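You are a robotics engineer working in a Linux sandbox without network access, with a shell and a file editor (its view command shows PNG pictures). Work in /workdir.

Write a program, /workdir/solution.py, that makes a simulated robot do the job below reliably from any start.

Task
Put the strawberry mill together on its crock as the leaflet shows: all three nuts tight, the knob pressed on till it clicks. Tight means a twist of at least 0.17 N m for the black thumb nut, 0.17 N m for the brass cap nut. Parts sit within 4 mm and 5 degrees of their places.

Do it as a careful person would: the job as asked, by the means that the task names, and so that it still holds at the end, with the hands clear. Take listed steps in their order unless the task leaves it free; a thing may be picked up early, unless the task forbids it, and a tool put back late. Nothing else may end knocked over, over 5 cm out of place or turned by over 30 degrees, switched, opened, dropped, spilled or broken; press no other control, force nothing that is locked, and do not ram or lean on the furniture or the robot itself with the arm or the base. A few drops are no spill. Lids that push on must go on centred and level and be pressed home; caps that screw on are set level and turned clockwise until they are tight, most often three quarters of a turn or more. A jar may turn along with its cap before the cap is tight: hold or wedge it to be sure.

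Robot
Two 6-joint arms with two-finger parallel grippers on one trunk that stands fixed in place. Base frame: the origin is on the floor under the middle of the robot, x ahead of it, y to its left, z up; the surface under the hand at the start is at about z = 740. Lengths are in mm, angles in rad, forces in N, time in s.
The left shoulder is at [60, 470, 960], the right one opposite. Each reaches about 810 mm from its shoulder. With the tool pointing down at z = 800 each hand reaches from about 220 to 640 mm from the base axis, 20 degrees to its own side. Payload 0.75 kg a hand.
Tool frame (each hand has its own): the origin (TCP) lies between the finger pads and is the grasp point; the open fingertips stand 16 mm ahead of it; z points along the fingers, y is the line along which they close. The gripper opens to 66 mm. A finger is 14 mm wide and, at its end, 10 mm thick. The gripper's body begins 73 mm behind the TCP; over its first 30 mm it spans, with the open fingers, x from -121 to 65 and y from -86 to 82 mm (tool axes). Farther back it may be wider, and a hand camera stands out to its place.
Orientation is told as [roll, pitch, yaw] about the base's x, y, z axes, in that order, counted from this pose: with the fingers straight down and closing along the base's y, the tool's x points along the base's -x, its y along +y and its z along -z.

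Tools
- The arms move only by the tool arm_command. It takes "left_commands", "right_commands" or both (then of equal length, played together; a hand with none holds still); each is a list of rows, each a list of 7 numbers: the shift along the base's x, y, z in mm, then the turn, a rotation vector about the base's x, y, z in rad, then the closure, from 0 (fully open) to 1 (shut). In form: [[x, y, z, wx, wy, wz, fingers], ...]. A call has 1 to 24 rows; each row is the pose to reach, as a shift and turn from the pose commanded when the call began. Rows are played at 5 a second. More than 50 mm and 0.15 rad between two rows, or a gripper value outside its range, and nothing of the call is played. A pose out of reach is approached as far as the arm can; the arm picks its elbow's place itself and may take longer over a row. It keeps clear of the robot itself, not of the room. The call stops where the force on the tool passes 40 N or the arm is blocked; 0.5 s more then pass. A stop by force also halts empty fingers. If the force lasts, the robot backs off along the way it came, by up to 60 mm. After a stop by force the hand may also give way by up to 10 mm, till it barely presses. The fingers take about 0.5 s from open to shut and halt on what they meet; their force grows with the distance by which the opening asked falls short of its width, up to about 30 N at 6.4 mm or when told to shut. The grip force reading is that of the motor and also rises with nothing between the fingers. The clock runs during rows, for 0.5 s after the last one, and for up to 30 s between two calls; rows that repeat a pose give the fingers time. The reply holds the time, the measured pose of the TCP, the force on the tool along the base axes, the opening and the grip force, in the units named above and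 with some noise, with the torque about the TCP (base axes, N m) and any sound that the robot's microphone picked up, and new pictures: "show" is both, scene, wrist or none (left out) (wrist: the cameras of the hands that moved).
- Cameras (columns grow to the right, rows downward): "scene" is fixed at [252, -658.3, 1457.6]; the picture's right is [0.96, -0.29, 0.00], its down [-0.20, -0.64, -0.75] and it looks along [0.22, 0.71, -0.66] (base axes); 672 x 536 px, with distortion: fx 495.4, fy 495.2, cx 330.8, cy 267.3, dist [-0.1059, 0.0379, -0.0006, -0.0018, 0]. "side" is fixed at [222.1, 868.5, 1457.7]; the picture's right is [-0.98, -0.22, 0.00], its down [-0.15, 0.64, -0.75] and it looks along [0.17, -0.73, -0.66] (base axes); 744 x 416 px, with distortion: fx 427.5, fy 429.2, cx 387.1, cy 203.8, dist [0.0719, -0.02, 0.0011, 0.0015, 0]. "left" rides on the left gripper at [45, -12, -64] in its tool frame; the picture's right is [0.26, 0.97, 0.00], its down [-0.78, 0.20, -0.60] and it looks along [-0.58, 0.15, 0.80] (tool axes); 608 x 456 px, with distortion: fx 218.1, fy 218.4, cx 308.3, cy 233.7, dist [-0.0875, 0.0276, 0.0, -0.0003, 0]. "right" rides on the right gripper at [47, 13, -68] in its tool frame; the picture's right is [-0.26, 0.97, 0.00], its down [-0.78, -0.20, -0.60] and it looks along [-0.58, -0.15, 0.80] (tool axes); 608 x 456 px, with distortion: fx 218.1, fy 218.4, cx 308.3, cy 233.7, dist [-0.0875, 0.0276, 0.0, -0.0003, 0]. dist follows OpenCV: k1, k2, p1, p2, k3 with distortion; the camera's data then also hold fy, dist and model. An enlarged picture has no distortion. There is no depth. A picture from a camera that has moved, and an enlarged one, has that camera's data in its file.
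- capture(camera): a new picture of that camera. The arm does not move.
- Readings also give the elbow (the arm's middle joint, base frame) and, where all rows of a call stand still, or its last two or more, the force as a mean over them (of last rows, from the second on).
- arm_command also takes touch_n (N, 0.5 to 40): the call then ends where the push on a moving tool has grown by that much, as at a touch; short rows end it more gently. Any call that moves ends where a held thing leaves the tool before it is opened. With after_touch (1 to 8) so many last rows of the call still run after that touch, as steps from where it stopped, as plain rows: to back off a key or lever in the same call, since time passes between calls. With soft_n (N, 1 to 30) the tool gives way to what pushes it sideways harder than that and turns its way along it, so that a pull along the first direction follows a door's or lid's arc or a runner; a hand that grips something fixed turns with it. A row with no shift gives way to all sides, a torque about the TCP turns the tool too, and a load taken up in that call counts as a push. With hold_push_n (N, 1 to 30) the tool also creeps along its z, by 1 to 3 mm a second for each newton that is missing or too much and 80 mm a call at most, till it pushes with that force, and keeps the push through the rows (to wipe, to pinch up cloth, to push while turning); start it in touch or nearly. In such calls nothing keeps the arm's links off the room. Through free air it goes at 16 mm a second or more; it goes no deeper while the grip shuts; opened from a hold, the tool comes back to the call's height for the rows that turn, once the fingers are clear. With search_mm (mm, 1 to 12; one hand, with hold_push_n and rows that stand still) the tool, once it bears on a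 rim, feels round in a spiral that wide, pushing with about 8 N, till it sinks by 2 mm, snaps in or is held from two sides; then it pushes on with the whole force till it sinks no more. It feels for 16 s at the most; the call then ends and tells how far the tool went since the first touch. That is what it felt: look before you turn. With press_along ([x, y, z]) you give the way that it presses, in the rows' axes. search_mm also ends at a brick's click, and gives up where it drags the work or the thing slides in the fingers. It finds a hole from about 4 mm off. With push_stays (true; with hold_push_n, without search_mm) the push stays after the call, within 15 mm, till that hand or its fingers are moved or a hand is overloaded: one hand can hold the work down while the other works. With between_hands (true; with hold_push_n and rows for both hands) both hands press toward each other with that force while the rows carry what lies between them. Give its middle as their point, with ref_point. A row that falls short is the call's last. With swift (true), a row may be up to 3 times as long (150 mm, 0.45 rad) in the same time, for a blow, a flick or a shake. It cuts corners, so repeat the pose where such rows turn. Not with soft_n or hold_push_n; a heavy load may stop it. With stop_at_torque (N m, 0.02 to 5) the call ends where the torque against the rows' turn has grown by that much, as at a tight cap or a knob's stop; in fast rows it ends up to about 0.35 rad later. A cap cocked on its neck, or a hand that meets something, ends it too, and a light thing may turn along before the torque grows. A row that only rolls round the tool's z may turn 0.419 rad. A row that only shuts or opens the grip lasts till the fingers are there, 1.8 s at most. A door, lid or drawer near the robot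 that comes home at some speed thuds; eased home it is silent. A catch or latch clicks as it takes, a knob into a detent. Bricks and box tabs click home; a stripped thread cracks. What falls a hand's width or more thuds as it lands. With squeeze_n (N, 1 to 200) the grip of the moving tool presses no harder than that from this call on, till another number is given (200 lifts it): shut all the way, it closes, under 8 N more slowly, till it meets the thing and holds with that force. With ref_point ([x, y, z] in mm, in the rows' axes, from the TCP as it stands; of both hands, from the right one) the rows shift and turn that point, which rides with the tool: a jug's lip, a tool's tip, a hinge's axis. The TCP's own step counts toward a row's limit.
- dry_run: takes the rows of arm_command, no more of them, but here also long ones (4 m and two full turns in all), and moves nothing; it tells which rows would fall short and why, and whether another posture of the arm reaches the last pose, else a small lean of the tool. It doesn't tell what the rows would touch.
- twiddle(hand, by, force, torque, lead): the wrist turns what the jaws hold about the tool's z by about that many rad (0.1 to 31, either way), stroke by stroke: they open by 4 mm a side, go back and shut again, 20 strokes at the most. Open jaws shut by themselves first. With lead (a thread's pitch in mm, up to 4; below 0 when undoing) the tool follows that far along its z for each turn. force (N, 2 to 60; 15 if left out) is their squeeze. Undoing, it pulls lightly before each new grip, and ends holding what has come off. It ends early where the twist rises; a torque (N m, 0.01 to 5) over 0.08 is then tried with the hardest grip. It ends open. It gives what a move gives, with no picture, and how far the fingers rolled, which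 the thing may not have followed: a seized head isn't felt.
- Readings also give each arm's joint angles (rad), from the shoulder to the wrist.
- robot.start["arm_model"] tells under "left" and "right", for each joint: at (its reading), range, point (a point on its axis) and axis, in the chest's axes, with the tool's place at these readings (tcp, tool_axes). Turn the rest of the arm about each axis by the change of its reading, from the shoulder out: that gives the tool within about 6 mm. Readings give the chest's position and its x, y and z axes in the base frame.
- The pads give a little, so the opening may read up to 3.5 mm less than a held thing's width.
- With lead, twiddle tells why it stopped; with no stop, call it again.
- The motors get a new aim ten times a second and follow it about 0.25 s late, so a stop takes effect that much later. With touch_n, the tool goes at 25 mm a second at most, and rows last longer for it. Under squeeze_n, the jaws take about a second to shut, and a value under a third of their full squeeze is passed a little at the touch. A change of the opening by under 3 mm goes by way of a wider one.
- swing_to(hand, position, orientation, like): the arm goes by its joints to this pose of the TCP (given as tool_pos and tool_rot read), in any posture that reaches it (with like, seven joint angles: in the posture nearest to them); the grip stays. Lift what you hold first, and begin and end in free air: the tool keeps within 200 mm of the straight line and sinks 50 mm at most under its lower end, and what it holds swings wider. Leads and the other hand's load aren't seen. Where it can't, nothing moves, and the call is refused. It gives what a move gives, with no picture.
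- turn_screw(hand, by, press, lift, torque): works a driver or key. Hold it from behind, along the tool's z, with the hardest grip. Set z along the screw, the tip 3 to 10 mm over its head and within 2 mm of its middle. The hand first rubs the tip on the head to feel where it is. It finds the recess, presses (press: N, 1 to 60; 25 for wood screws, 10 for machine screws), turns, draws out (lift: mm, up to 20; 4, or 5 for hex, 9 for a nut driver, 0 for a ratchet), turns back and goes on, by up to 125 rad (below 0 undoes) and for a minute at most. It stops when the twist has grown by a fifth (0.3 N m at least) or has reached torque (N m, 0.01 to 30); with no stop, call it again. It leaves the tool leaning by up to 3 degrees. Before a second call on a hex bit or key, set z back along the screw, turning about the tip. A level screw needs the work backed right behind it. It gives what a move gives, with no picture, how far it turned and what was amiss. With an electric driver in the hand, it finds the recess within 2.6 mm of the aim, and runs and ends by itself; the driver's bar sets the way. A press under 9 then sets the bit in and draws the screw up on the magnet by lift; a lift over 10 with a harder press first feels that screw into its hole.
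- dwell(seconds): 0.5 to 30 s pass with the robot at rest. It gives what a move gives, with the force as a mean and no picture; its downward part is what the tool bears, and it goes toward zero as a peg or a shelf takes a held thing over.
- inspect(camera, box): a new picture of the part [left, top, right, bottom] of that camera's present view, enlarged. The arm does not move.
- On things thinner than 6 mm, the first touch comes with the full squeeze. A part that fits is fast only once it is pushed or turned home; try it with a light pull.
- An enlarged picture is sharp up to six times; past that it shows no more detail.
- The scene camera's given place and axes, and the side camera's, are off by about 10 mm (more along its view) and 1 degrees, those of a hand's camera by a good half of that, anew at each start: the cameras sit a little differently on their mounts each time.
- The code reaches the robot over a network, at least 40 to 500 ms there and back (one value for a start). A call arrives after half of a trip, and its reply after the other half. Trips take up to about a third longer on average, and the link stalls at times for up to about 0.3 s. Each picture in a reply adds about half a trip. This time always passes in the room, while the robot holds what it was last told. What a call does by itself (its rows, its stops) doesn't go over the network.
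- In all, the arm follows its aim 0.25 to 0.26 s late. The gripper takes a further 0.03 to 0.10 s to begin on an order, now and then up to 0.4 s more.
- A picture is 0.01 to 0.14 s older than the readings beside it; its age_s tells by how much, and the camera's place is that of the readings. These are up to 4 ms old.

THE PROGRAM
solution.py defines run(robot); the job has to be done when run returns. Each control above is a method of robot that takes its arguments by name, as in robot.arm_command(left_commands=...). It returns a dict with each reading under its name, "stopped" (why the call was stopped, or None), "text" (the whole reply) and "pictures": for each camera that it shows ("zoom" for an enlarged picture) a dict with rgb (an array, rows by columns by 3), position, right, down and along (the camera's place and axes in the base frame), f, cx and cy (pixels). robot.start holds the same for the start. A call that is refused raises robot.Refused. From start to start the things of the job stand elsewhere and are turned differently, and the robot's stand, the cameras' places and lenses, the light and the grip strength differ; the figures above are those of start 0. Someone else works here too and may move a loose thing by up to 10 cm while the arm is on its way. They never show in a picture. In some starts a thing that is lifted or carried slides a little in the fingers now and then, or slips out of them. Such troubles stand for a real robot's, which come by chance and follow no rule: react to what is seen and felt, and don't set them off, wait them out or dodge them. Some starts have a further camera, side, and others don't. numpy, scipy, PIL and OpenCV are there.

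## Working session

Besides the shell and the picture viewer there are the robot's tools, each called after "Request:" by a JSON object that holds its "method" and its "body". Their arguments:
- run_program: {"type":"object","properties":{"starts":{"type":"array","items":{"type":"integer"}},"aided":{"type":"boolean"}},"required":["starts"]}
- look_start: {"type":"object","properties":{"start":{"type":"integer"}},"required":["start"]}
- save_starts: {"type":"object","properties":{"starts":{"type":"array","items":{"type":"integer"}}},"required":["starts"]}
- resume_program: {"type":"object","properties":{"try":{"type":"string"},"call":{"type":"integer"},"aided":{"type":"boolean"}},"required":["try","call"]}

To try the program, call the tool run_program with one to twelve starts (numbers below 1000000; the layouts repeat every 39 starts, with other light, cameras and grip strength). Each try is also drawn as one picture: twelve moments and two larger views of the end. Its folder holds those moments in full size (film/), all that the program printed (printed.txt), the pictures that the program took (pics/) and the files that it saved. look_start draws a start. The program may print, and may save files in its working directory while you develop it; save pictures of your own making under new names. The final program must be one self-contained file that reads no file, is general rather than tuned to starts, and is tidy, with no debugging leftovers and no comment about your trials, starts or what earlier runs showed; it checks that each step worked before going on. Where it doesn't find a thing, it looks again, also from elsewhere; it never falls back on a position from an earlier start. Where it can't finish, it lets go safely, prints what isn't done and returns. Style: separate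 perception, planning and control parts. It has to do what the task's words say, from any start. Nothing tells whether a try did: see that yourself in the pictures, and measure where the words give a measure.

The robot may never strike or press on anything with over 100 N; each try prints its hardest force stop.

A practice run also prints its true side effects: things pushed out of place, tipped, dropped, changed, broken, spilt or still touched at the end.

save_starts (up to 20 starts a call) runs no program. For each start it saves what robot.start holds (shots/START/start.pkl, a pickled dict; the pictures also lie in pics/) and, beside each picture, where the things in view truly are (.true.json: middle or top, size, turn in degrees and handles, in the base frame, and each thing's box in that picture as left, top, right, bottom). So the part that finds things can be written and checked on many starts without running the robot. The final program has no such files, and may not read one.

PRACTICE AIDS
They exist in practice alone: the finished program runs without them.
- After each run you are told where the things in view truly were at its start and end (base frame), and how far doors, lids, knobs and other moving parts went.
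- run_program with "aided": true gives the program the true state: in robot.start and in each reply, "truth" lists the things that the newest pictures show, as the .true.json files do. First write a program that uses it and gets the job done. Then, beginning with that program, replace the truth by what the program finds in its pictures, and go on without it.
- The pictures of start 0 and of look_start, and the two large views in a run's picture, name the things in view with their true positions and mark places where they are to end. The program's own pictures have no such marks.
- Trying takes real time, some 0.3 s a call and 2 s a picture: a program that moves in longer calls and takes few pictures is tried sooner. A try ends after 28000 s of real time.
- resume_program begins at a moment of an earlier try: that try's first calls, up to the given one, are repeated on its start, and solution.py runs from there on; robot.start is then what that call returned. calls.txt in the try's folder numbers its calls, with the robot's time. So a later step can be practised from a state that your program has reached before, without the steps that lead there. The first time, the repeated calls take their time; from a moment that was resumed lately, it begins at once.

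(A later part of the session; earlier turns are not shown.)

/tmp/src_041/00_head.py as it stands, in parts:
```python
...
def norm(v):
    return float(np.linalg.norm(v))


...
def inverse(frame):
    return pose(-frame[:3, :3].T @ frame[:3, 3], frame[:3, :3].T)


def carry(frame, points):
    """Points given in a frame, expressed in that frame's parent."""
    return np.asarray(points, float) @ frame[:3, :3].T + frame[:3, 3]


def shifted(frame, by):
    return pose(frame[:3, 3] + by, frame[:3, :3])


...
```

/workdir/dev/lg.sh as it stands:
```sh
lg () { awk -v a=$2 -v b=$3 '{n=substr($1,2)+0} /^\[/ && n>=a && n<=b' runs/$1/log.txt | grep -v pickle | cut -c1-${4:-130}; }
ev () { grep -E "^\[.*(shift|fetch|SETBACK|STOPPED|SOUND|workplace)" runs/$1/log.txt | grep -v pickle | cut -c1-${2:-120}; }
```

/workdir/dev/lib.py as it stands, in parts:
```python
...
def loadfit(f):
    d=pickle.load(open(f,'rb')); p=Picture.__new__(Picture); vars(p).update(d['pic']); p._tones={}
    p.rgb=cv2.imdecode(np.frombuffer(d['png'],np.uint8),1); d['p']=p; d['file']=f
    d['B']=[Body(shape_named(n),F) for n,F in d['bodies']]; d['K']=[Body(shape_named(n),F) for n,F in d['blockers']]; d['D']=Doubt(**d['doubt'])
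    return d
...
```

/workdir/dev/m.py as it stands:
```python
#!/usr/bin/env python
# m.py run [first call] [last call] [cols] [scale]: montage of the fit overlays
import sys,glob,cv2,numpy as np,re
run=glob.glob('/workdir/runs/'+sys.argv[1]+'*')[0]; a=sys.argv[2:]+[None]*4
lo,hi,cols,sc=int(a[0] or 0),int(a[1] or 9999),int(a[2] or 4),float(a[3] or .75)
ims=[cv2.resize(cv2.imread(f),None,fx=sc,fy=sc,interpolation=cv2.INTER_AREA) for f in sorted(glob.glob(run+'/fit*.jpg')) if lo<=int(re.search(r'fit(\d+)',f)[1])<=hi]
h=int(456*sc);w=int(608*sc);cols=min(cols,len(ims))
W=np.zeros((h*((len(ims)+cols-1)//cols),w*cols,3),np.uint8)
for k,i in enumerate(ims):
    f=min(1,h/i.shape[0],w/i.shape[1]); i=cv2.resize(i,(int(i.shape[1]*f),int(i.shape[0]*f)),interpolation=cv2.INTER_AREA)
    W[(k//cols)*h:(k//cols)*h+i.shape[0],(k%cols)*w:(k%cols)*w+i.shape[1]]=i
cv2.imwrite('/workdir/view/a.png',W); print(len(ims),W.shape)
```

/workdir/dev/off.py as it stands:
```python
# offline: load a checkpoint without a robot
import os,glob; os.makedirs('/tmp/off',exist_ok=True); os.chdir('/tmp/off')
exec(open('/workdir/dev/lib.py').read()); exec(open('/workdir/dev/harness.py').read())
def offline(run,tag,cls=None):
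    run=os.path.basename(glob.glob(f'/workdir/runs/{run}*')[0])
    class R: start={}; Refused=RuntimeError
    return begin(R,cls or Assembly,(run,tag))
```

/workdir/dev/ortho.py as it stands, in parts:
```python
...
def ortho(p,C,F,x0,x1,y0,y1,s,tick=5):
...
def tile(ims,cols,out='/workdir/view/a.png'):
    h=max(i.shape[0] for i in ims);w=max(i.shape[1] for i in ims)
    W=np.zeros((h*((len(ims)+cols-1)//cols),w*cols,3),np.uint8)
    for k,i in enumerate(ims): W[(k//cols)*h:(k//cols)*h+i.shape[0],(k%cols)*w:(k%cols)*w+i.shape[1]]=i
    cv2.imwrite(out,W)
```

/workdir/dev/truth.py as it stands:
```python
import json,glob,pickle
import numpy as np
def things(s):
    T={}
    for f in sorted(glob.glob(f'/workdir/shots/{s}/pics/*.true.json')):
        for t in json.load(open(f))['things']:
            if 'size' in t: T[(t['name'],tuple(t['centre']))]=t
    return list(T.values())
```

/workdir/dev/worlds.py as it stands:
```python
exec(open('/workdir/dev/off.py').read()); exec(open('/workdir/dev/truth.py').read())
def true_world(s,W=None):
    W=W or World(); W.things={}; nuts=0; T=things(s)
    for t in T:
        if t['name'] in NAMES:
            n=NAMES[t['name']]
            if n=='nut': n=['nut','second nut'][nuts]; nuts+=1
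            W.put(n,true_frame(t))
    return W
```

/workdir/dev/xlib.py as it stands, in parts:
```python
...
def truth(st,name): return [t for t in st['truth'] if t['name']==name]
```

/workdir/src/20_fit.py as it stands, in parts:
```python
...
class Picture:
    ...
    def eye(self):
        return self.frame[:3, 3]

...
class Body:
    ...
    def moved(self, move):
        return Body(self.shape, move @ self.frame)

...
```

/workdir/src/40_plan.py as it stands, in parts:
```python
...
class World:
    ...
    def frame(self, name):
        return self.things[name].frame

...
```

View /workdir/view/a.png

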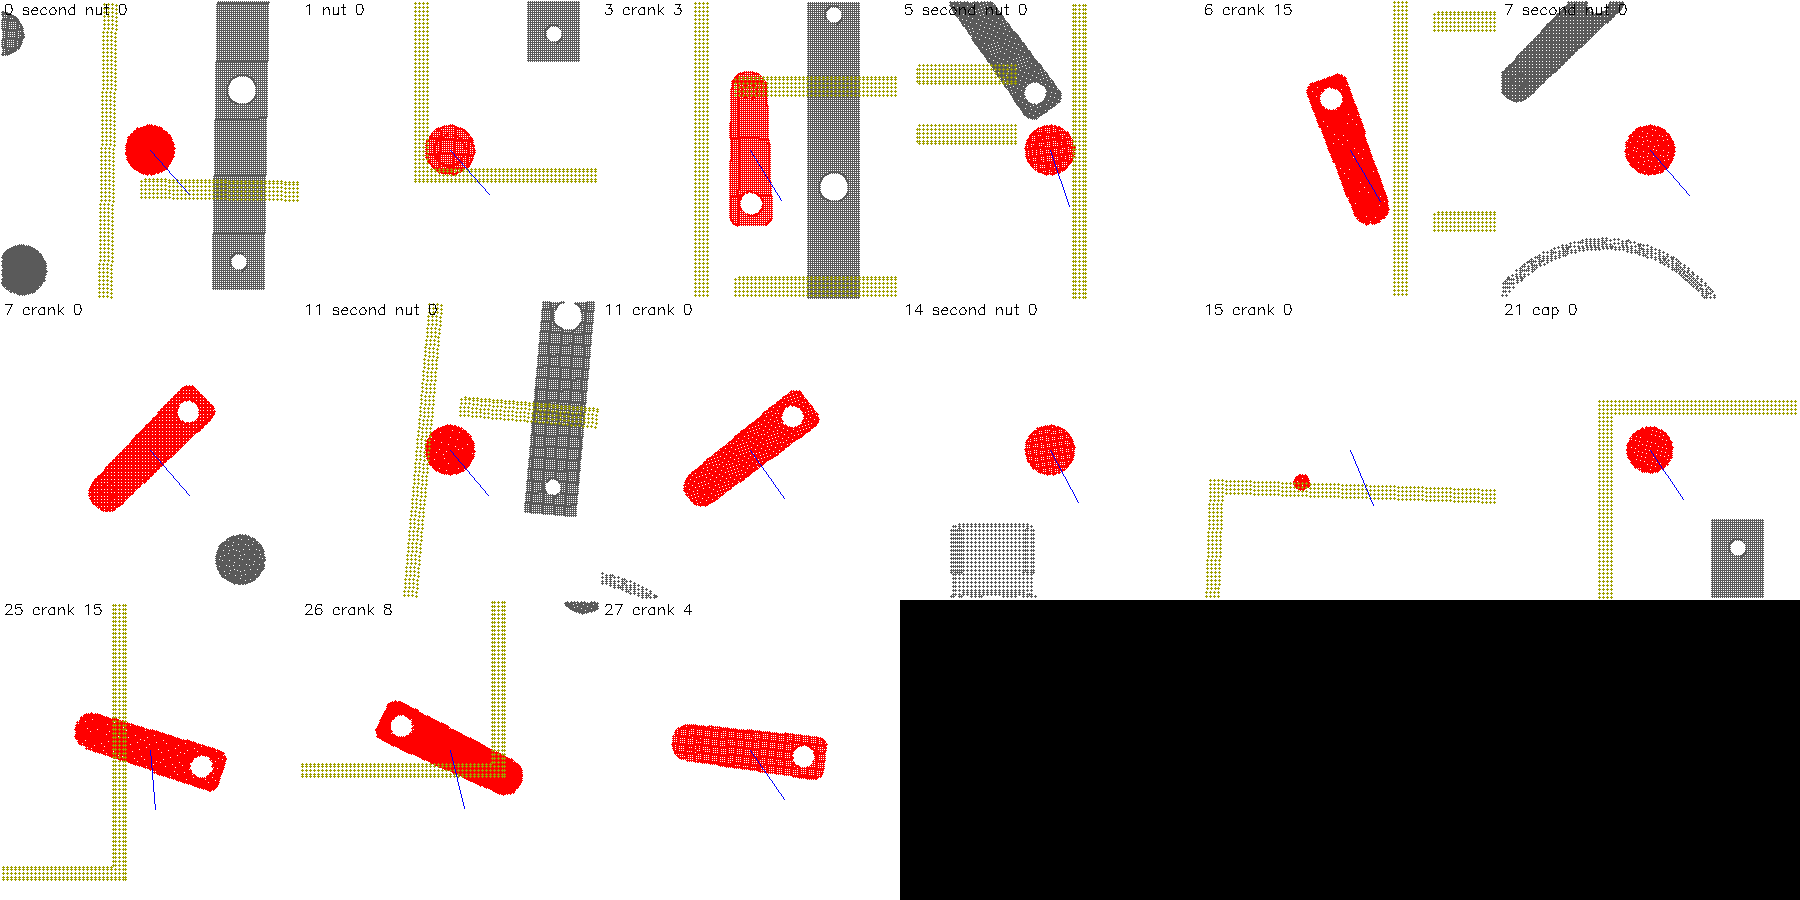

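```bash
cd /workdir; source dev/lg.sh; for r in 039_start0 039_start1 039_start5 039_start11 040_start11 040_start21 041_start39; do echo "== $r"; grep -E "^\[.*(shift|fetch|SETBACK|\] at 0|shut|\] grip)" runs/$r/log.txt | cut -c1-100 | awk '/(shift|fetch) (nut|second nut|cap)/{n=5} n>0{print; n--} /SETBACK/' | uniq | head -42; done; python - <<'EOF'
exec(open('/workdir/dev/truth.py').read())
for t in things(1):
    if 'tray' in t['name'] or 'nut' in t['name']: print(t)
EOF
```

```text
== 039_start0
== 039_start1
[75] SETBACK hopper zero-size array to reduction operation minimum which has no identity Traceback (
[99] shift nut right 0.08 [ 500. -360.  744.]
[102] SETBACK hopper the nut is not where it was 
[122] at 0 [-0.2 -0.   0.9 -0.2 -0.2  0. ]
[123] shut 44.1 43.8
[141] fetch hopper left 0.56 12.0 27.8 27.8
[333] shift nut right 0.55 [ 410. -370.  744.]
[340] at 0 [-0.4 -0.  -0.2 -0.  -0.1  0.3]
[341] shut 22.3 25
[343] grip 22.3 [ 3.35 -0.41 22.55] [-0.6  0.3]
[345] grip 22.3 [ 3.46 -0.43 22.6 ] [-0.5 -0.7]
[352] fetch nut right 0.15 0.0 47 47
[361] at 0 [ 0.5 -0.1  0.3 -0.2  0.2  0.1]
[362] shut 22.2 25
[364] grip 22.2 [-0.1  -0.36 21.19] [0.6 0.1]
[366] grip 22.2 [-0.09 -0.29 21.2 ] [0.  0.4]
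[453] fetch second nut right 0.2 0.0 47 47
[464] at 0 [-0.7 -0.3  1.   0.3  0.  -0. ]
[465] shut 22.4 25
[467] grip 22.4 [ 0.79 -0.19 21.09] [ 0.2 -0. ]
[470] grip 22.4 [ 0.8  -0.14 21.09] [-0.5  0.3]
[618] shift cap right 0.96 [ 410. -370.  744.]
[628] at 0 [-0.4 -0.7  0.9  0.4  0.1 -0.1]
[629] shut 21.9 23
[631] grip 21.9 [ 4.92  0.16 21.51] [0.9 0.3]
[635] grip 21.9 [ 5.19  0.19 21.38] [ 0.  -0.2]
[642] fetch cap right 0.1 0.0 45 45
[649] at 0 [-0.4  0.1  0.3  0.2 -0.   0. ]
[650] shut 20.8 23
[652] grip 20.8 [ 1.81  0.01 21.66] [ 0.2 -0.6]
[654] grip 20.8 [ 1.76  0.08 21.67] [-0.1  0.1]
== 039_start5
[114] SETBACK hopper zero-size array to reduction operation minimum which has no identity Traceback 
[319] shift nut right 0.08 [290.   0. 740.]
[329] at 0 [ 0.2 -0.   0.4  0.1 -0.2 -0. ]
[330] shut 27.2 25
[332] grip 26.7 [-2.69  1.53 20.79] [ 0.8 -0.2]
[337] SETBACK nut the nut is not in the fingers 
[351] shift nut left 1.73 [360. 490. 744.]
[353] SETBACK nut the hand met something on its way 
[356] shift nut left 1.73 [360. 490. 744.]
[358] SETBACK nut the hand met something on its way 
[361] shift nut left 2.13 [360. 490. 744.]
[363] SETBACK nut the hand met something on its way 
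[366] shift nut left 2.11 [360. 490. 744.]
[386] at 0 [ 32.7  -2.1 -42.2  -2.5  -4.6   4.4]
[387] shut 0.1 25
[389] SETBACK nut the nut is not where it was 
[470] shift nut left 1.26 [360. 490. 744.]
[472] SETBACK nut the hand met something on its way 
[475] shift nut left 1.26 [360. 490. 744.]
[477] SETBACK nut the hand met something on its way 
== 039_start11
== 040_start11
[144] SETBACK hopper the hopper does not sit right 
[182] SETBACK hopper Can't pickle <class '<run_path>.Station'>: import of module '<run_path>' failed
[228] SETBACK sieve Can't pickle <class '<run_path>.Station'>: import of module '<run_path>' failed 
[270] SETBACK paddle Can't pickle <class '<run_path>.Station'>: import of module '<run_path>' failed
[337] SETBACK bar Can't pickle <class '<run_path>.Station'>: import of module '<run_path>' failed Tr
[340] shift nut right 5.68 [330.  40. 740.]
[344] SETBACK nut the nut is not where it was 
[354] shift nut right 0.32 [330.  40. 740.]
[360] at 0 [ 0.  -0.4  0.4 -0.1  0.3  0.1]
[361] shut 23.8 25
[363] grip 23.8 [ 3.69 -0.45 21.01] [0.5 0.1]
[367] grip 22.6 [ 3.21 -0.53 21.28] [-0.8 -2.1]
[374] fetch nut left 0.08 0.0 47 47
[383] at 0 [ 0.4 -0.1  0.7 -0.4  0.2  0.1]
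[384] shut 24.0 25
[386] grip 24.0 [-0.54  0.2  20.56] [-0.4 -1.1]
[389] grip 24.0 [-0.66  0.21 20.71] [-0.4 -0.1]
[507] SETBACK nut Can't pickle <class '<run_path>.Station'>: import of module '<run_path>' failed Tr
[509] shift second nut right 0.2 [330.  40. 740.]
[521] at 0 [-0.5  0.6  0.2 -0.  -0.2  0.1]
[522] shut 22.6 25
[524] grip 22.6 [ 3.52 -0.49 21.29] [0.3 0.5]
[527] grip 22.6 [ 3.52 -0.51 21.28] [-0.5 -0.1]
[534] fetch second nut left 0.08 0.0 47 47
[543] at 0 [ 0.7  0.   0.4 -0.2 -0.2  0.1]
[544] shut 23.8 25
[546] grip 23.8 [ 0.01 -0.09 20.43] [ 1.1 -1. ]
[549] grip 23.8 [-0.16 -0.04 20.65] [-1.5  0.1]
[650] SETBACK second nut Can't pickle <class '<run_path>.Station'>: import of module '<run_path>' fa
[716] SETBACK crank Can't pickle <class '<run_path>.Station'>: import of module '<run_path>' failed 
[719] shift cap right 0.3 [330.  40. 740.]
[727] at 0 [-0.   0.6  0.5  0.  -0.3  0.3]
[728] shut 22.2 23
[730] grip 22.2 [ 2.14 -0.42 21.89] [-1.3 -0.4]
[733] grip 22.1 [ 2.22 -0.44 21.94] [0.3 0.4]
[740] fetch cap left 0.08 0.0 45 45
[748] at 0 [ 0.3  0.6 -0.1 -0.3 -0.2  0.1]
[749] shut 21.8 23
[751] grip 21.8 [ 1.55  0.09 21.98] [-0.9 -0.2]
[755] grip 20.8 [ 1.61  0.01 22.17] [ 0.9 -0.8]
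[919] SETBACK cap the cap is not where it was 
[993] SETBACK cap the cap is not where it was 
== 040_start21
[149] SETBACK hopper Can't pickle <class '<run_path>.Station'>: import of module '<run_path>' failed
[200] SETBACK sieve Can't pickle <class '<run_path>.Station'>: import of module '<run_path>' failed 
[245] SETBACK paddle Can't pickle <class '<run_path>.Station'>: import of module '<run_path>' failed
[301] SETBACK bar Can't pickle <class '<run_path>.Station'>: import of module '<run_path>' failed Tr
[304] shift nut right 0.38 [280. -50. 740.]
[314] at 0 [ 0.1  0.2 -0.6  0.1 -0.1 -0.3]
[315] shut 22.6 25
[317] grip 22.6 [-0.33  0.27 21.53] [0.3 0.5]
[320] grip 22.6 [-0.35  0.27 21.51] [0.1 0.1]
[327] fetch nut left 0.23 0.0 47 47
[336] at 0 [ 0.2 -0.5  0.4 -0.  -0.2 -0.3]
[337] shut 22.3 25
[339] grip 22.3 [-0.68 -0.09 21.2 ] [-0.1 -1.2]
[342] grip 22.3 [-0.59 -0.07 21.15] [0.  0.3]
[451] SETBACK nut Can't pickle <class '<run_path>.Station'>: import of module '<run_path>' failed Tr
[453] shift second nut right 0.31 [280. -50. 740.]
[468] at 0 [ 1.1  0.  -0.6 -0.1  0.2 -0. ]
[469] shut 23.1 25
[471] grip 23.1 [-0.3   0.38 22.21] [ 0.1 -0.9]
[474] grip 23.1 [-0.26  0.38 22.1 ] [0.5 0.2]
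[482] fetch second nut left 0.24 0.0 47 47
[491] at 0 [ 0.4 -0.6  0.9  0.3 -0.1  0.1]
[492] shut 23.2 25
[494] grip 23.2 [-0.   -0.12 20.15] [ 1.  -0.2]
[498] grip 23.2 [-0.1  -0.19 20.29] [-0.2 -0.2]
[591] SETBACK second nut Can't pickle <class '<run_path>.Station'>: import of module '<run_path>' fa
[597] SETBACK crank the crank is not where it was 
[658] SETBACK crank Can't pickle <class '<run_path>.Station'>: import of module '<run_path>' failed 
[661] shift cap right 2.59 [280. -50. 740.]
[675] at 0 [ 0.  -0.9 -0.5 -0.   0.2 -0.1]
[676] shut 20.7 23
[678] grip 20.7 [ 6.5   0.71 23.22] [ 1.1 -0.3]
[681] grip 20.7 [ 6.62  0.62 23.16] [-0.  -0.2]
[688] fetch cap left 0.22 0.0 45 45
[696] at 0 [ 0.1  0.2 -0.6 -0.1  0.   0.1]
[697] shut 22.0 23
[699] grip 22.0 [ 0.77  0.12 22.27] [-0.3 -1.3]
[703] grip 22.0 [ 1.03 -0.06 22.02] [ 0.4 -0.1]
[922] SETBACK cap Can't pickle <class '<run_path>.Station'>: import of module '<run_path>' failed Tr
[988] SETBACK knob Can't pickle <class '<run_path>.Station'>: import of module '<run_path>' failed T
== 041_start39
[402] shift nut right 0.08 [290.  10. 740.]
[414] at 0 [ 0.2  0.3 -0.2  0.4 -0.1  0.1]
[415] shut 22.9 25
[417] grip 22.9 [ 0.17  0.22 21.49] [ 0.4 -0.3]
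[420] grip 22.9 [ 0.15  0.24 21.51] [0.1 0.1]
[427] fetch nut left 0.07 0.0 47 47
[437] at 0 [-0.5  0.2  0.3 -0.   0.3 -0.1]
[438] shut 23.5 25
[440] grip 23.5 [ 0.05 -0.29 21.09] [ 1.1 -0.6]
[443] grip 23.4 [-0.01 -0.28 21.14] [-0.3  0.4]
[553] shift second nut right 2.26 [290.  10. 740.]
[560] SETBACK second nut the hand cannot get to its place 
[563] shift second nut right 3.34 [290.  10. 740.]
[569] SETBACK second nut the hand cannot get to its place 
[572] shift second nut right 3.45 [290.  10. 740.]
[578] SETBACK second nut the hand cannot get to its place 
[581] shift second nut right 4.04 [290.  10. 740.]
[597] at 0 [-0.3  1.  -0.  -0.3 -0.3  0.1]
[598] shut 22.4 25
[600] grip 22.4 [ 1.45  0.22 23.66] [ 0.8 -1.7]
[603] grip 22.3 [ 2.3   0.12 26.59] [-0.1  1.6]
[610] fetch second nut left 0.08 0.0 47 47
[618] at 0 [ 0.1 -0.3 -0.6 -0.   0.  -0.1]
[619] shut 23.8 25
[621] grip 23.8 [ 0.49 -0.32 21.31] [ 1.7 -0.3]
[623] grip 23.8 [ 0.44 -0.35 21.38] [-0.7  0.9]
[754] SETBACK crank the crank is not where it was 
[829] fetch cap left 0.17 0.0 45 45
[841] at 0 [ 0.4 -0.2 -0.3 -0.1 -0.1 -0. ]
[842] shut 22.1 23
[844] grip 22.1 [ 0.41 -0.03 22.12] [-0.2 -0.1]
[847] grip 22.1 [ 0.37 -0.25 22.12] [0.9 0.4]
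{'name': 'black thumb nut', 'centre': [361.0, -203.0, 751.0], 'size': [25.0, 25.0, 14.0], 'yaw': 86.0, 'tilt': 0, 'foot_top_z': [744.0, 758.0], 'box': [394, 243, 402, 252]}
{'name': 'black thumb nut', 'centre': [357.0, -462.0, 747.0], 'size': [25.0, 25.0, 14.0], 'yaw': -163.0, 'tilt': 0, 'foot_top_z': [740.0, 754.0], 'box': [430, 315, 439, 325]}
{'name': 'brass cap nut', 'centre': [626.0, -144.0, 748.0], 'size': [23.0, 23.0, 17.0], 'yaw': 124.0, 'tilt': 0, 'foot_top_z': [740.0, 757.0], 'box': [463, 204, 470, 213]}
{'name': 'yellow hopper tray', 'centre': [498.0, 319.0, 749.0], 'size': [240.0, 320.0, 18.0], 'yaw': -84.0, 'tilt': 0, 'foot_top_z': [740.0, 758.0], 'box': [322, 97, 428, 159]}
{'name': 'yellow crank tray', 'centre': [505.0, -305.0, 748.0], 'size': [240.0, 320.0, 16.0], 'yaw': -90.0, 'tilt': 0, 'foot_top_z': [740.0, 756.0], 'box': [392, 214, 523, 311]}grep: runs/039_start0/log.txt: No such file or directory
grep: runs/039_start11/log.txt: No such file or directory
```

```bash
cd /workdir; cat dev/tw1.py; python dev/tw1.py 039_start1 333 343 right nut | cut -c1-220; python dev/tw1.py 039_start1 453 467 right nut | cut -c1-220;  python dev/tw1.py 041_start39 553 600 right nut | cut -c1-220; python dev/m.py 039_start1 333 470 5 0.6
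```

```text
import pickle,sys,numpy as np
np.set_printoptions(suppress=True,linewidth=200)
run=sys.argv[1]; lo,hi=int(sys.argv[2]),int(sys.argv[3]); side=sys.argv[4]
R=pickle.load(open(f'runs/{run}/rec.pkl','rb'))
for i in range(lo,min(hi+1,len(R))):
    n,k,r=R[i]
    if n!='arm_command' or f'{side}_commands' not in k: continue
    rows=np.array(k[f'{side}_commands'])
    T=[t for t in r.get('truth',[]) if any(t['name'].endswith(x) for x in sys.argv[5:])]
    print(i,len(rows),'cmd',rows[-1,:3].round(1),'at',r[f'{side}_tool_pos'],'F',[round(f) for f in r[f'{side}_contact_force']],'g',r[f'{side}_finger_gap'],(r['stopped'] or '')[18:60],*['%s %d %d %d y%d t%d'%(t['name'].split()[-1][:3],*t['centre'][:2],t['foot_top_z'][0],t.get('yaw',0),t.get('tilt',0)) for t in T])
334 1 cmd [ 0. -0. -0.] at [378.1, -104.3, 945.1] F [8, 9, 0] g 47.0  nut 408 -217 744 y80 t0 nut 357 -462 740 y-163 t0 nut 626 -144 740 y124 t0
335 9 cmd [  28.6 -120.9 -111. ] at [404.0, -226.1, 838.2] F [5, 5, -2] g 47.0  nut 408 -217 744 y80 t0 nut 357 -462 740 y-163 t0 nut 626 -144 740 y124 t0
336 5 cmd [ -3.9  -0.6 -38.1] at [402.7, -226.3, 808.7] F [0, 0, 3] g 47.0  nut 408 -217 744 y80 t0 nut 357 -462 740 y-163 t0 nut 626 -144 740 y124 t0
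338 4 cmd [  8.4   9.9 -25.6] at [407.0, -221.8, 779.2] F [-6, -4, 3] g 47.0  nut 408 -217 744 y80 t0 nut 357 -462 740 y-163 t0 nut 626 -144 740 y124 t0
340 3 cmd [  1.3   3.  -13.5] at [408.4, -218.8, 766.4] F [-6, -4, 3] g 47.0  nut 408 -217 744 y80 t0 nut 357 -462 740 y-163 t0 nut 626 -144 740 y124 t0
341 1 cmd [ 0.  0. -0.] at [409.3, -218.1, 766.7] F [-5, -4, 2] g 22.3  nut 409 -217 744 y80 t0 nut 357 -462 740 y-163 t0 nut 626 -144 740 y124 t0
342 5 cmd [ 4.   1.2 36.3] at [409.7, -217.1, 792.2] F [-1, -1, -6] g 22.3  nut 410 -216 769 y81 t0 nut 357 -462 740 y-163 t0 nut 626 -144 740 y124 t0
453 5 cmd [ 1.7  1.5 49.3] at [457.2, -117.8, 915.7] F [0, 0, -5] g 39.3  nut 459 -119 855 y142 t0 nut 357 -462 740 y-163 t0 nut 626 -144 740 y124 t0
454 1 cmd [ 0. -0. -0.] at [457.6, -118.1, 917.3] F [0, -1, -5] g 47.2  nut 459 -119 855 y142 t0 nut 357 -462 740 y-163 t0 nut 626 -144 740 y124 t0
455 18 cmd [ -96.6 -348.5 -122.6] at [362.0, -462.0, 812.3] F [6, 0, -5] g 47.2  nut 459 -119 855 y142 t0 nut 357 -462 740 y-163 t0 nut 626 -144 740 y124 t0
457 5 cmd [ -7.1   0.6 -46. ] at [356.3, -463.1, 771.4] F [0, 0, 2] g 47.2  nut 459 -119 855 y142 t0 nut 357 -462 740 y-163 t0 nut 626 -144 740 y124 t0
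458 3 cmd [ 9.1 -1.2 11.2] at [359.2, -464.0, 775.7] F [2, 0, -4] g 47.2  nut 459 -119 855 y142 t0 nut 357 -462 740 y-163 t0 nut 626 -144 740 y124 t0
460 4 cmd [ -4.2   2.6 -22. ] at [358.2, -462.7, 759.6] F [-3, 0, 4] g 47.2  nut 459 -119 855 y142 t0 nut 357 -462 740 y-163 t0 nut 626 -144 740 y124 t0
461 2 cmd [ 4.2 -2.7  7.8] at [358.9, -462.3, 762.0] F [1, 1, -6] g 47.2  nut 459 -119 855 y142 t0 nut 357 -462 740 y-163 t0 nut 626 -144 740 y124 t0
462 2 cmd [-4.  -0.8 -7.5] at [359.2, -463.4, 760.1] F [-1, 0, 3] g 47.2  nut 459 -119 855 y142 t0 nut 357 -462 740 y-163 t0 nut 626 -144 740 y124 t0
463 2 cmd [1.3 1.2 3. ] at [357.6, -463.1, 759.9] F [-1, 0, -2] g 47.2  nut 459 -119 855 y142 t0 nut 357 -462 740 y-163 t0 nut 626 -144 740 y124 t0
464 1 cmd [ 0.8 -0.3 -0.2] at [359.1, -463.5, 759.7] F [1, 0, -2] g 47.2  nut 459 -119 855 y142 t0 nut 357 -462 740 y-163 t0 nut 626 -144 740 y124 t0
465 1 cmd [-0.  0.  0.] at [359.4, -463.4, 759.8] F [-2, 1, 0] g 22.4  nut 459 -119 855 y142 t0 nut 357 -462 740 y-159 t0 nut 626 -144 740 y124 t0
466 4 cmd [ 4.8  0.9 30. ] at [360.6, -463.3, 785.5] F [-2, 0, -6] g 22.4  nut 459 -119 855 y142 t0 nut 359 -463 765 y-159 t0 nut 626 -144 740 y124 t0
555 1 cmd [ 0. -0.  0.] at [323.8, -490.5, 1019.4] F [0, -1, 0] g 29.7  nut 498 217 855 y124 t0 nut 404 -167 744 y153 t0 nut 337 -21 740 y6 t0
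556 20 cmd [  90.2  322.1 -205.8] at [411.7, -175.0, 809.7] F [-7, -5, 2] g 29.7  nut 498 217 855 y124 t0 nut 404 -167 744 y153 t0 nut 337 -21 740 y6 t0
558 4 cmd [ -7.3   4.  -27.8] at [408.4, -168.0, 786.6] F [0, 0, 3] g 29.7  nut 498 217 855 y124 t0 nut 404 -167 744 y153 t0 nut 337 -21 740 y6 t0
560 3 cmd [ -1.    2.4 -14.7] at [407.6, -167.2, 778.0] F [-2, -6, 15] g 30.3  nut 498 217 855 y124 t0 nut 404 -167 744 y153 t0 nut 337 -21 740 y6 t0
562 3 cmd [ 5.3  0.  12. ] at [407.6, -167.3, 778.3] F [2, 0, 2] g 30.2  nut 498 217 855 y124 t0 nut 404 -167 744 y153 t0 nut 337 -21 740 y6 t0
563 5 cmd [ 5.2 -4.4 48.3] at [408.2, -170.1, 816.7] F [-1, -1, -5] g 29.4  nut 498 217 855 y124 t0 nut 404 -167 744 y153 t0 nut 337 -21 740 y6 t0
564 1 cmd [0. 0. 0.] at [409.5, -169.5, 818.8] F [0, 1, -4] g 29.4  nut 498 217 855 y124 t0 nut 404 -167 744 y153 t0 nut 337 -21 740 y6 t0
565 7 cmd [ 10.7 -28.2 -23.4] at [426.1, -193.7, 807.2] F [0, 1, 3] g 29.4  nut 498 217 855 y124 t0 nut 404 -167 744 y153 t0 nut 337 -21 740 y6 t0
567 4 cmd [ -9.7  20.1 -22.8] at [419.7, -177.3, 786.8] F [2, 0, 4] g 29.4  nut 498 217 855 y124 t0 nut 404 -167 744 y153 t0 nut 337 -21 740 y6 t0
569 3 cmd [ -3.6   6.7 -12.7] at [418.5, -174.5, 779.8] F [-2, -6, 15] g 29.9  nut 498 217 855 y124 t0 nut 405 -166 744 y153 t0 nut 337 -21 740 y6 t0
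571 3 cmd [ 7.7 -2.5 12.1] at [418.5, -174.6, 780.0] F [-2, -3, 2] g 30.2  nut 498 217 855 y124 t0 nut 405 -166 744 y153 t0 nut 337 -21 740 y6 t0
572 5 cmd [ 10.  -14.   44.4] at [424.2, -186.0, 816.3] F [2, 1, -6] g 29.6  nut 498 217 855 y124 t0 nut 405 -166 744 y153 t0 nut 337 -21 740 y6 t0
573 1 cmd [0. 0. 0.] at [425.1, -186.0, 817.5] F [2, 2, -5] g 29.6  nut 498 217 855 y124 t0 nut 405 -166 744 y153 t0 nut 337 -21 740 y6 t0
574 10 cmd [-27.3  32.1  -1.7] at [400.7, -160.4, 812.9] F [2, 1, -5] g 29.6  nut 498 217 855 y124 t0 nut 405 -166 744 y153 t0 nut 337 -21 740 y6 t0
576 5 cmd [ -0.2 -11.6 -46.8] at [402.4, -162.0, 782.2] F [1, 3, 3] g 29.6  nut 498 217 855 y124 t0 nut 405 -166 744 y153 t0 nut 337 -21 740 y6 t0
578 3 cmd [  0.8  -0.7 -14.5] at [402.8, -163.9, 774.4] F [-3, -3, 17] g 30.4  nut 498 217 855 y124 t0 nut 405 -166 744 y153 t0 nut 337 -21 740 y6 t0
580 3 cmd [ 2.7  3.3 12.3] at [403.1, -163.5, 774.8] F [0, 0, 5] g 29.8  nut 498 217 855 y124 t0 nut 405 -165 744 y153 t0 nut 337 -21 740 y6 t0
581 5 cmd [ 1.7  3.  49.3] at [401.8, -164.5, 812.5] F [0, -1, -5] g 29.6  nut 498 217 855 y124 t0 nut 405 -165 744 y153 t0 nut 337 -21 740 y6 t0
582 1 cmd [ 0. -0.  0.] at [403.2, -163.5, 814.4] F [0, 0, -4] g 29.6  nut 498 217 855 y124 t0 nut 405 -165 744 y153 t0 nut 337 -21 740 y6 t0
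583 10 cmd [-11.8  -8.5  -3.4] at [397.3, -170.9, 815.4] F [8, 7, -4] g 29.6  nut 498 217 855 y124 t0 nut 405 -165 744 y153 t0 nut 337 -21 740 y6 t0
585 5 cmd [  9.    1.4 -41.4] at [400.4, -168.1, 781.0] F [-7, -4, 3] g 29.6  nut 498 217 855 y124 t0 nut 405 -165 744 y153 t0 nut 337 -21 740 y6 t0
586 3 cmd [ 4.4 -0.3 14. ] at [404.5, -168.3, 785.4] F [3, 3, -6] g 29.6  nut 498 217 855 y124 t0 nut 405 -165 744 y153 t0 nut 337 -21 740 y6 t0
587 2 cmd [-4.1  0.2 -6.3] at [404.1, -167.5, 785.2] F [3, 3, -1] g 29.6  nut 498 217 855 y124 t0 nut 405 -165 744 y153 t0 nut 337 -21 740 y6 t0
588 1 cmd [-0.5  0.1 -0.4] at [403.5, -167.9, 785.1] F [2, 3, 0] g 29.6  nut 498 217 855 y124 t0 nut 405 -165 744 y153 t0 nut 337 -21 740 y6 t0
590 3 cmd [  1.9   3.4 -19.6] at [403.9, -167.9, 768.6] F [-7, -6, 5] g 30.2  nut 498 217 855 y124 t0 nut 405 -165 744 y153 t0 nut 337 -21 740 y6 t0
591 2 cmd [1.8 2.2 7.4] at [404.3, -167.7, 768.7] F [-4, -3, -2] g 29.7  nut 498 217 855 y124 t0 nut 405 -165 744 y153 t0 nut 337 -21 740 y6 t0
592 2 cmd [0.1 0.5 5.1] at [405.2, -167.4, 769.3] F [3, 1, -5] g 29.7  nut 498 217 855 y124 t0 nut 406 -164 744 y153 t0 nut 337 -21 740 y6 t0
593 2 cmd [-0.8 -2.6 -7.3] at [405.6, -167.1, 769.4] F [-1, -1, -1] g 29.5  nut 498 217 855 y124 t0 nut 406 -164 744 y153 t0 nut 337 -21 740 y6 t0
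594 1 cmd [-0.6  0.4 -0.1] at [405.6, -167.0, 769.5] F [0, 0, -1] g 29.6  nut 498 217 855 y124 t0 nut 406 -164 744 y153 t0 nut 337 -21 740 y6 t0
595 1 cmd [-0.1  0.2  0.1] at [405.1, -167.1, 769.4] F [-3, -2, 1] g 29.4  nut 498 217 855 y124 t0 nut 406 -164 744 y153 t0 nut 337 -21 740 y6 t0
596 2 cmd [0.4 2.6 7.4] at [405.7, -167.2, 770.1] F [5, 2, -6] g 29.7  nut 498 217 855 y124 t0 nut 406 -164 744 y153 t0 nut 337 -21 740 y6 t0
597 2 cmd [-1.4 -2.1 -6.8] at [405.1, -167.0, 770.3] F [2, 1, -1] g 29.7  nut 498 217 855 y124 t0 nut 406 -164 744 y153 t0 nut 337 -21 740 y6 t0
598 1 cmd [-0.  0.  0.] at [404.3, -165.9, 770.4] F [0, -1, 1] g 22.4  nut 498 217 855 y124 t0 nut 405 -163 744 y154 t2 nut 337 -21 740 y6 t0
599 4 cmd [ 2.1  3.2 34. ] at [403.6, -165.7, 795.4] F [0, -1, -6] g 22.4  nut 498 217 855 y124 t0 nut 405 -163 767 y154 t2 nut 337 -21 740 y6 t0
25 (1365, 1820, 3)
```

```bash
cd /workdir; cat > dev/p4.py <<'EOF'
exec(open('/workdir/dev/worlds.py').read())
ims=[]
for run,call,xs,ys in (('041_start39',557,(-70,10),(60,130)),('041_start44',None,(20,110),(-130,-55)),('040_start21',666,(100,170),(60,130))):
    fs=sorted(glob.glob(f'/workdir/runs/{run}/fit*_{"cap" if "21" in run else "nut"}*.pkl'))
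    s=int(run.split('start')[1])%39; W=true_world(s); T=W.frame('right tray')
    best=None
    for f in fs:
        d=loadfit(f); B=d['B'][0].moved(d['move']); loc=carry(inverse(T),B.middle)
        if xs[0]<loc[0]<xs[1] and ys[0]<loc[1]<ys[1] and loc[2]<20 and d['score']>0.45:
            if best is None or d['p'].eye[2]>best[0]['p'].eye[2]: best=d,B,loc
    d,B,loc=best; tr=min((b for n,b in W.things.items() if b.shape is B.shape),key=lambda b:norm(b.middle-B.middle))
    T2=shifted(T,B.middle-tr.middle); print(run,d['file'][-22:],loc,B.middle-tr.middle)
    ims.append(ortho(d['p'],T2,xs,ys,16,7))
tile(ims,3)
EOF
python dev/p4.py
```

```text
041_start39 tart39/fit0073_nut.pkl [-34.56  95.52  14.16] [-3.88  0.11  0.43]
041_start44 tart44/fit0073_nut.pkl [  55.16 -105.36   12.76] [-1.84 -3.36 -0.97]
040_start21 tart21/fit0069_cap.pkl [127.18  95.98  15.23] [-7.82  1.98  0.48]
```

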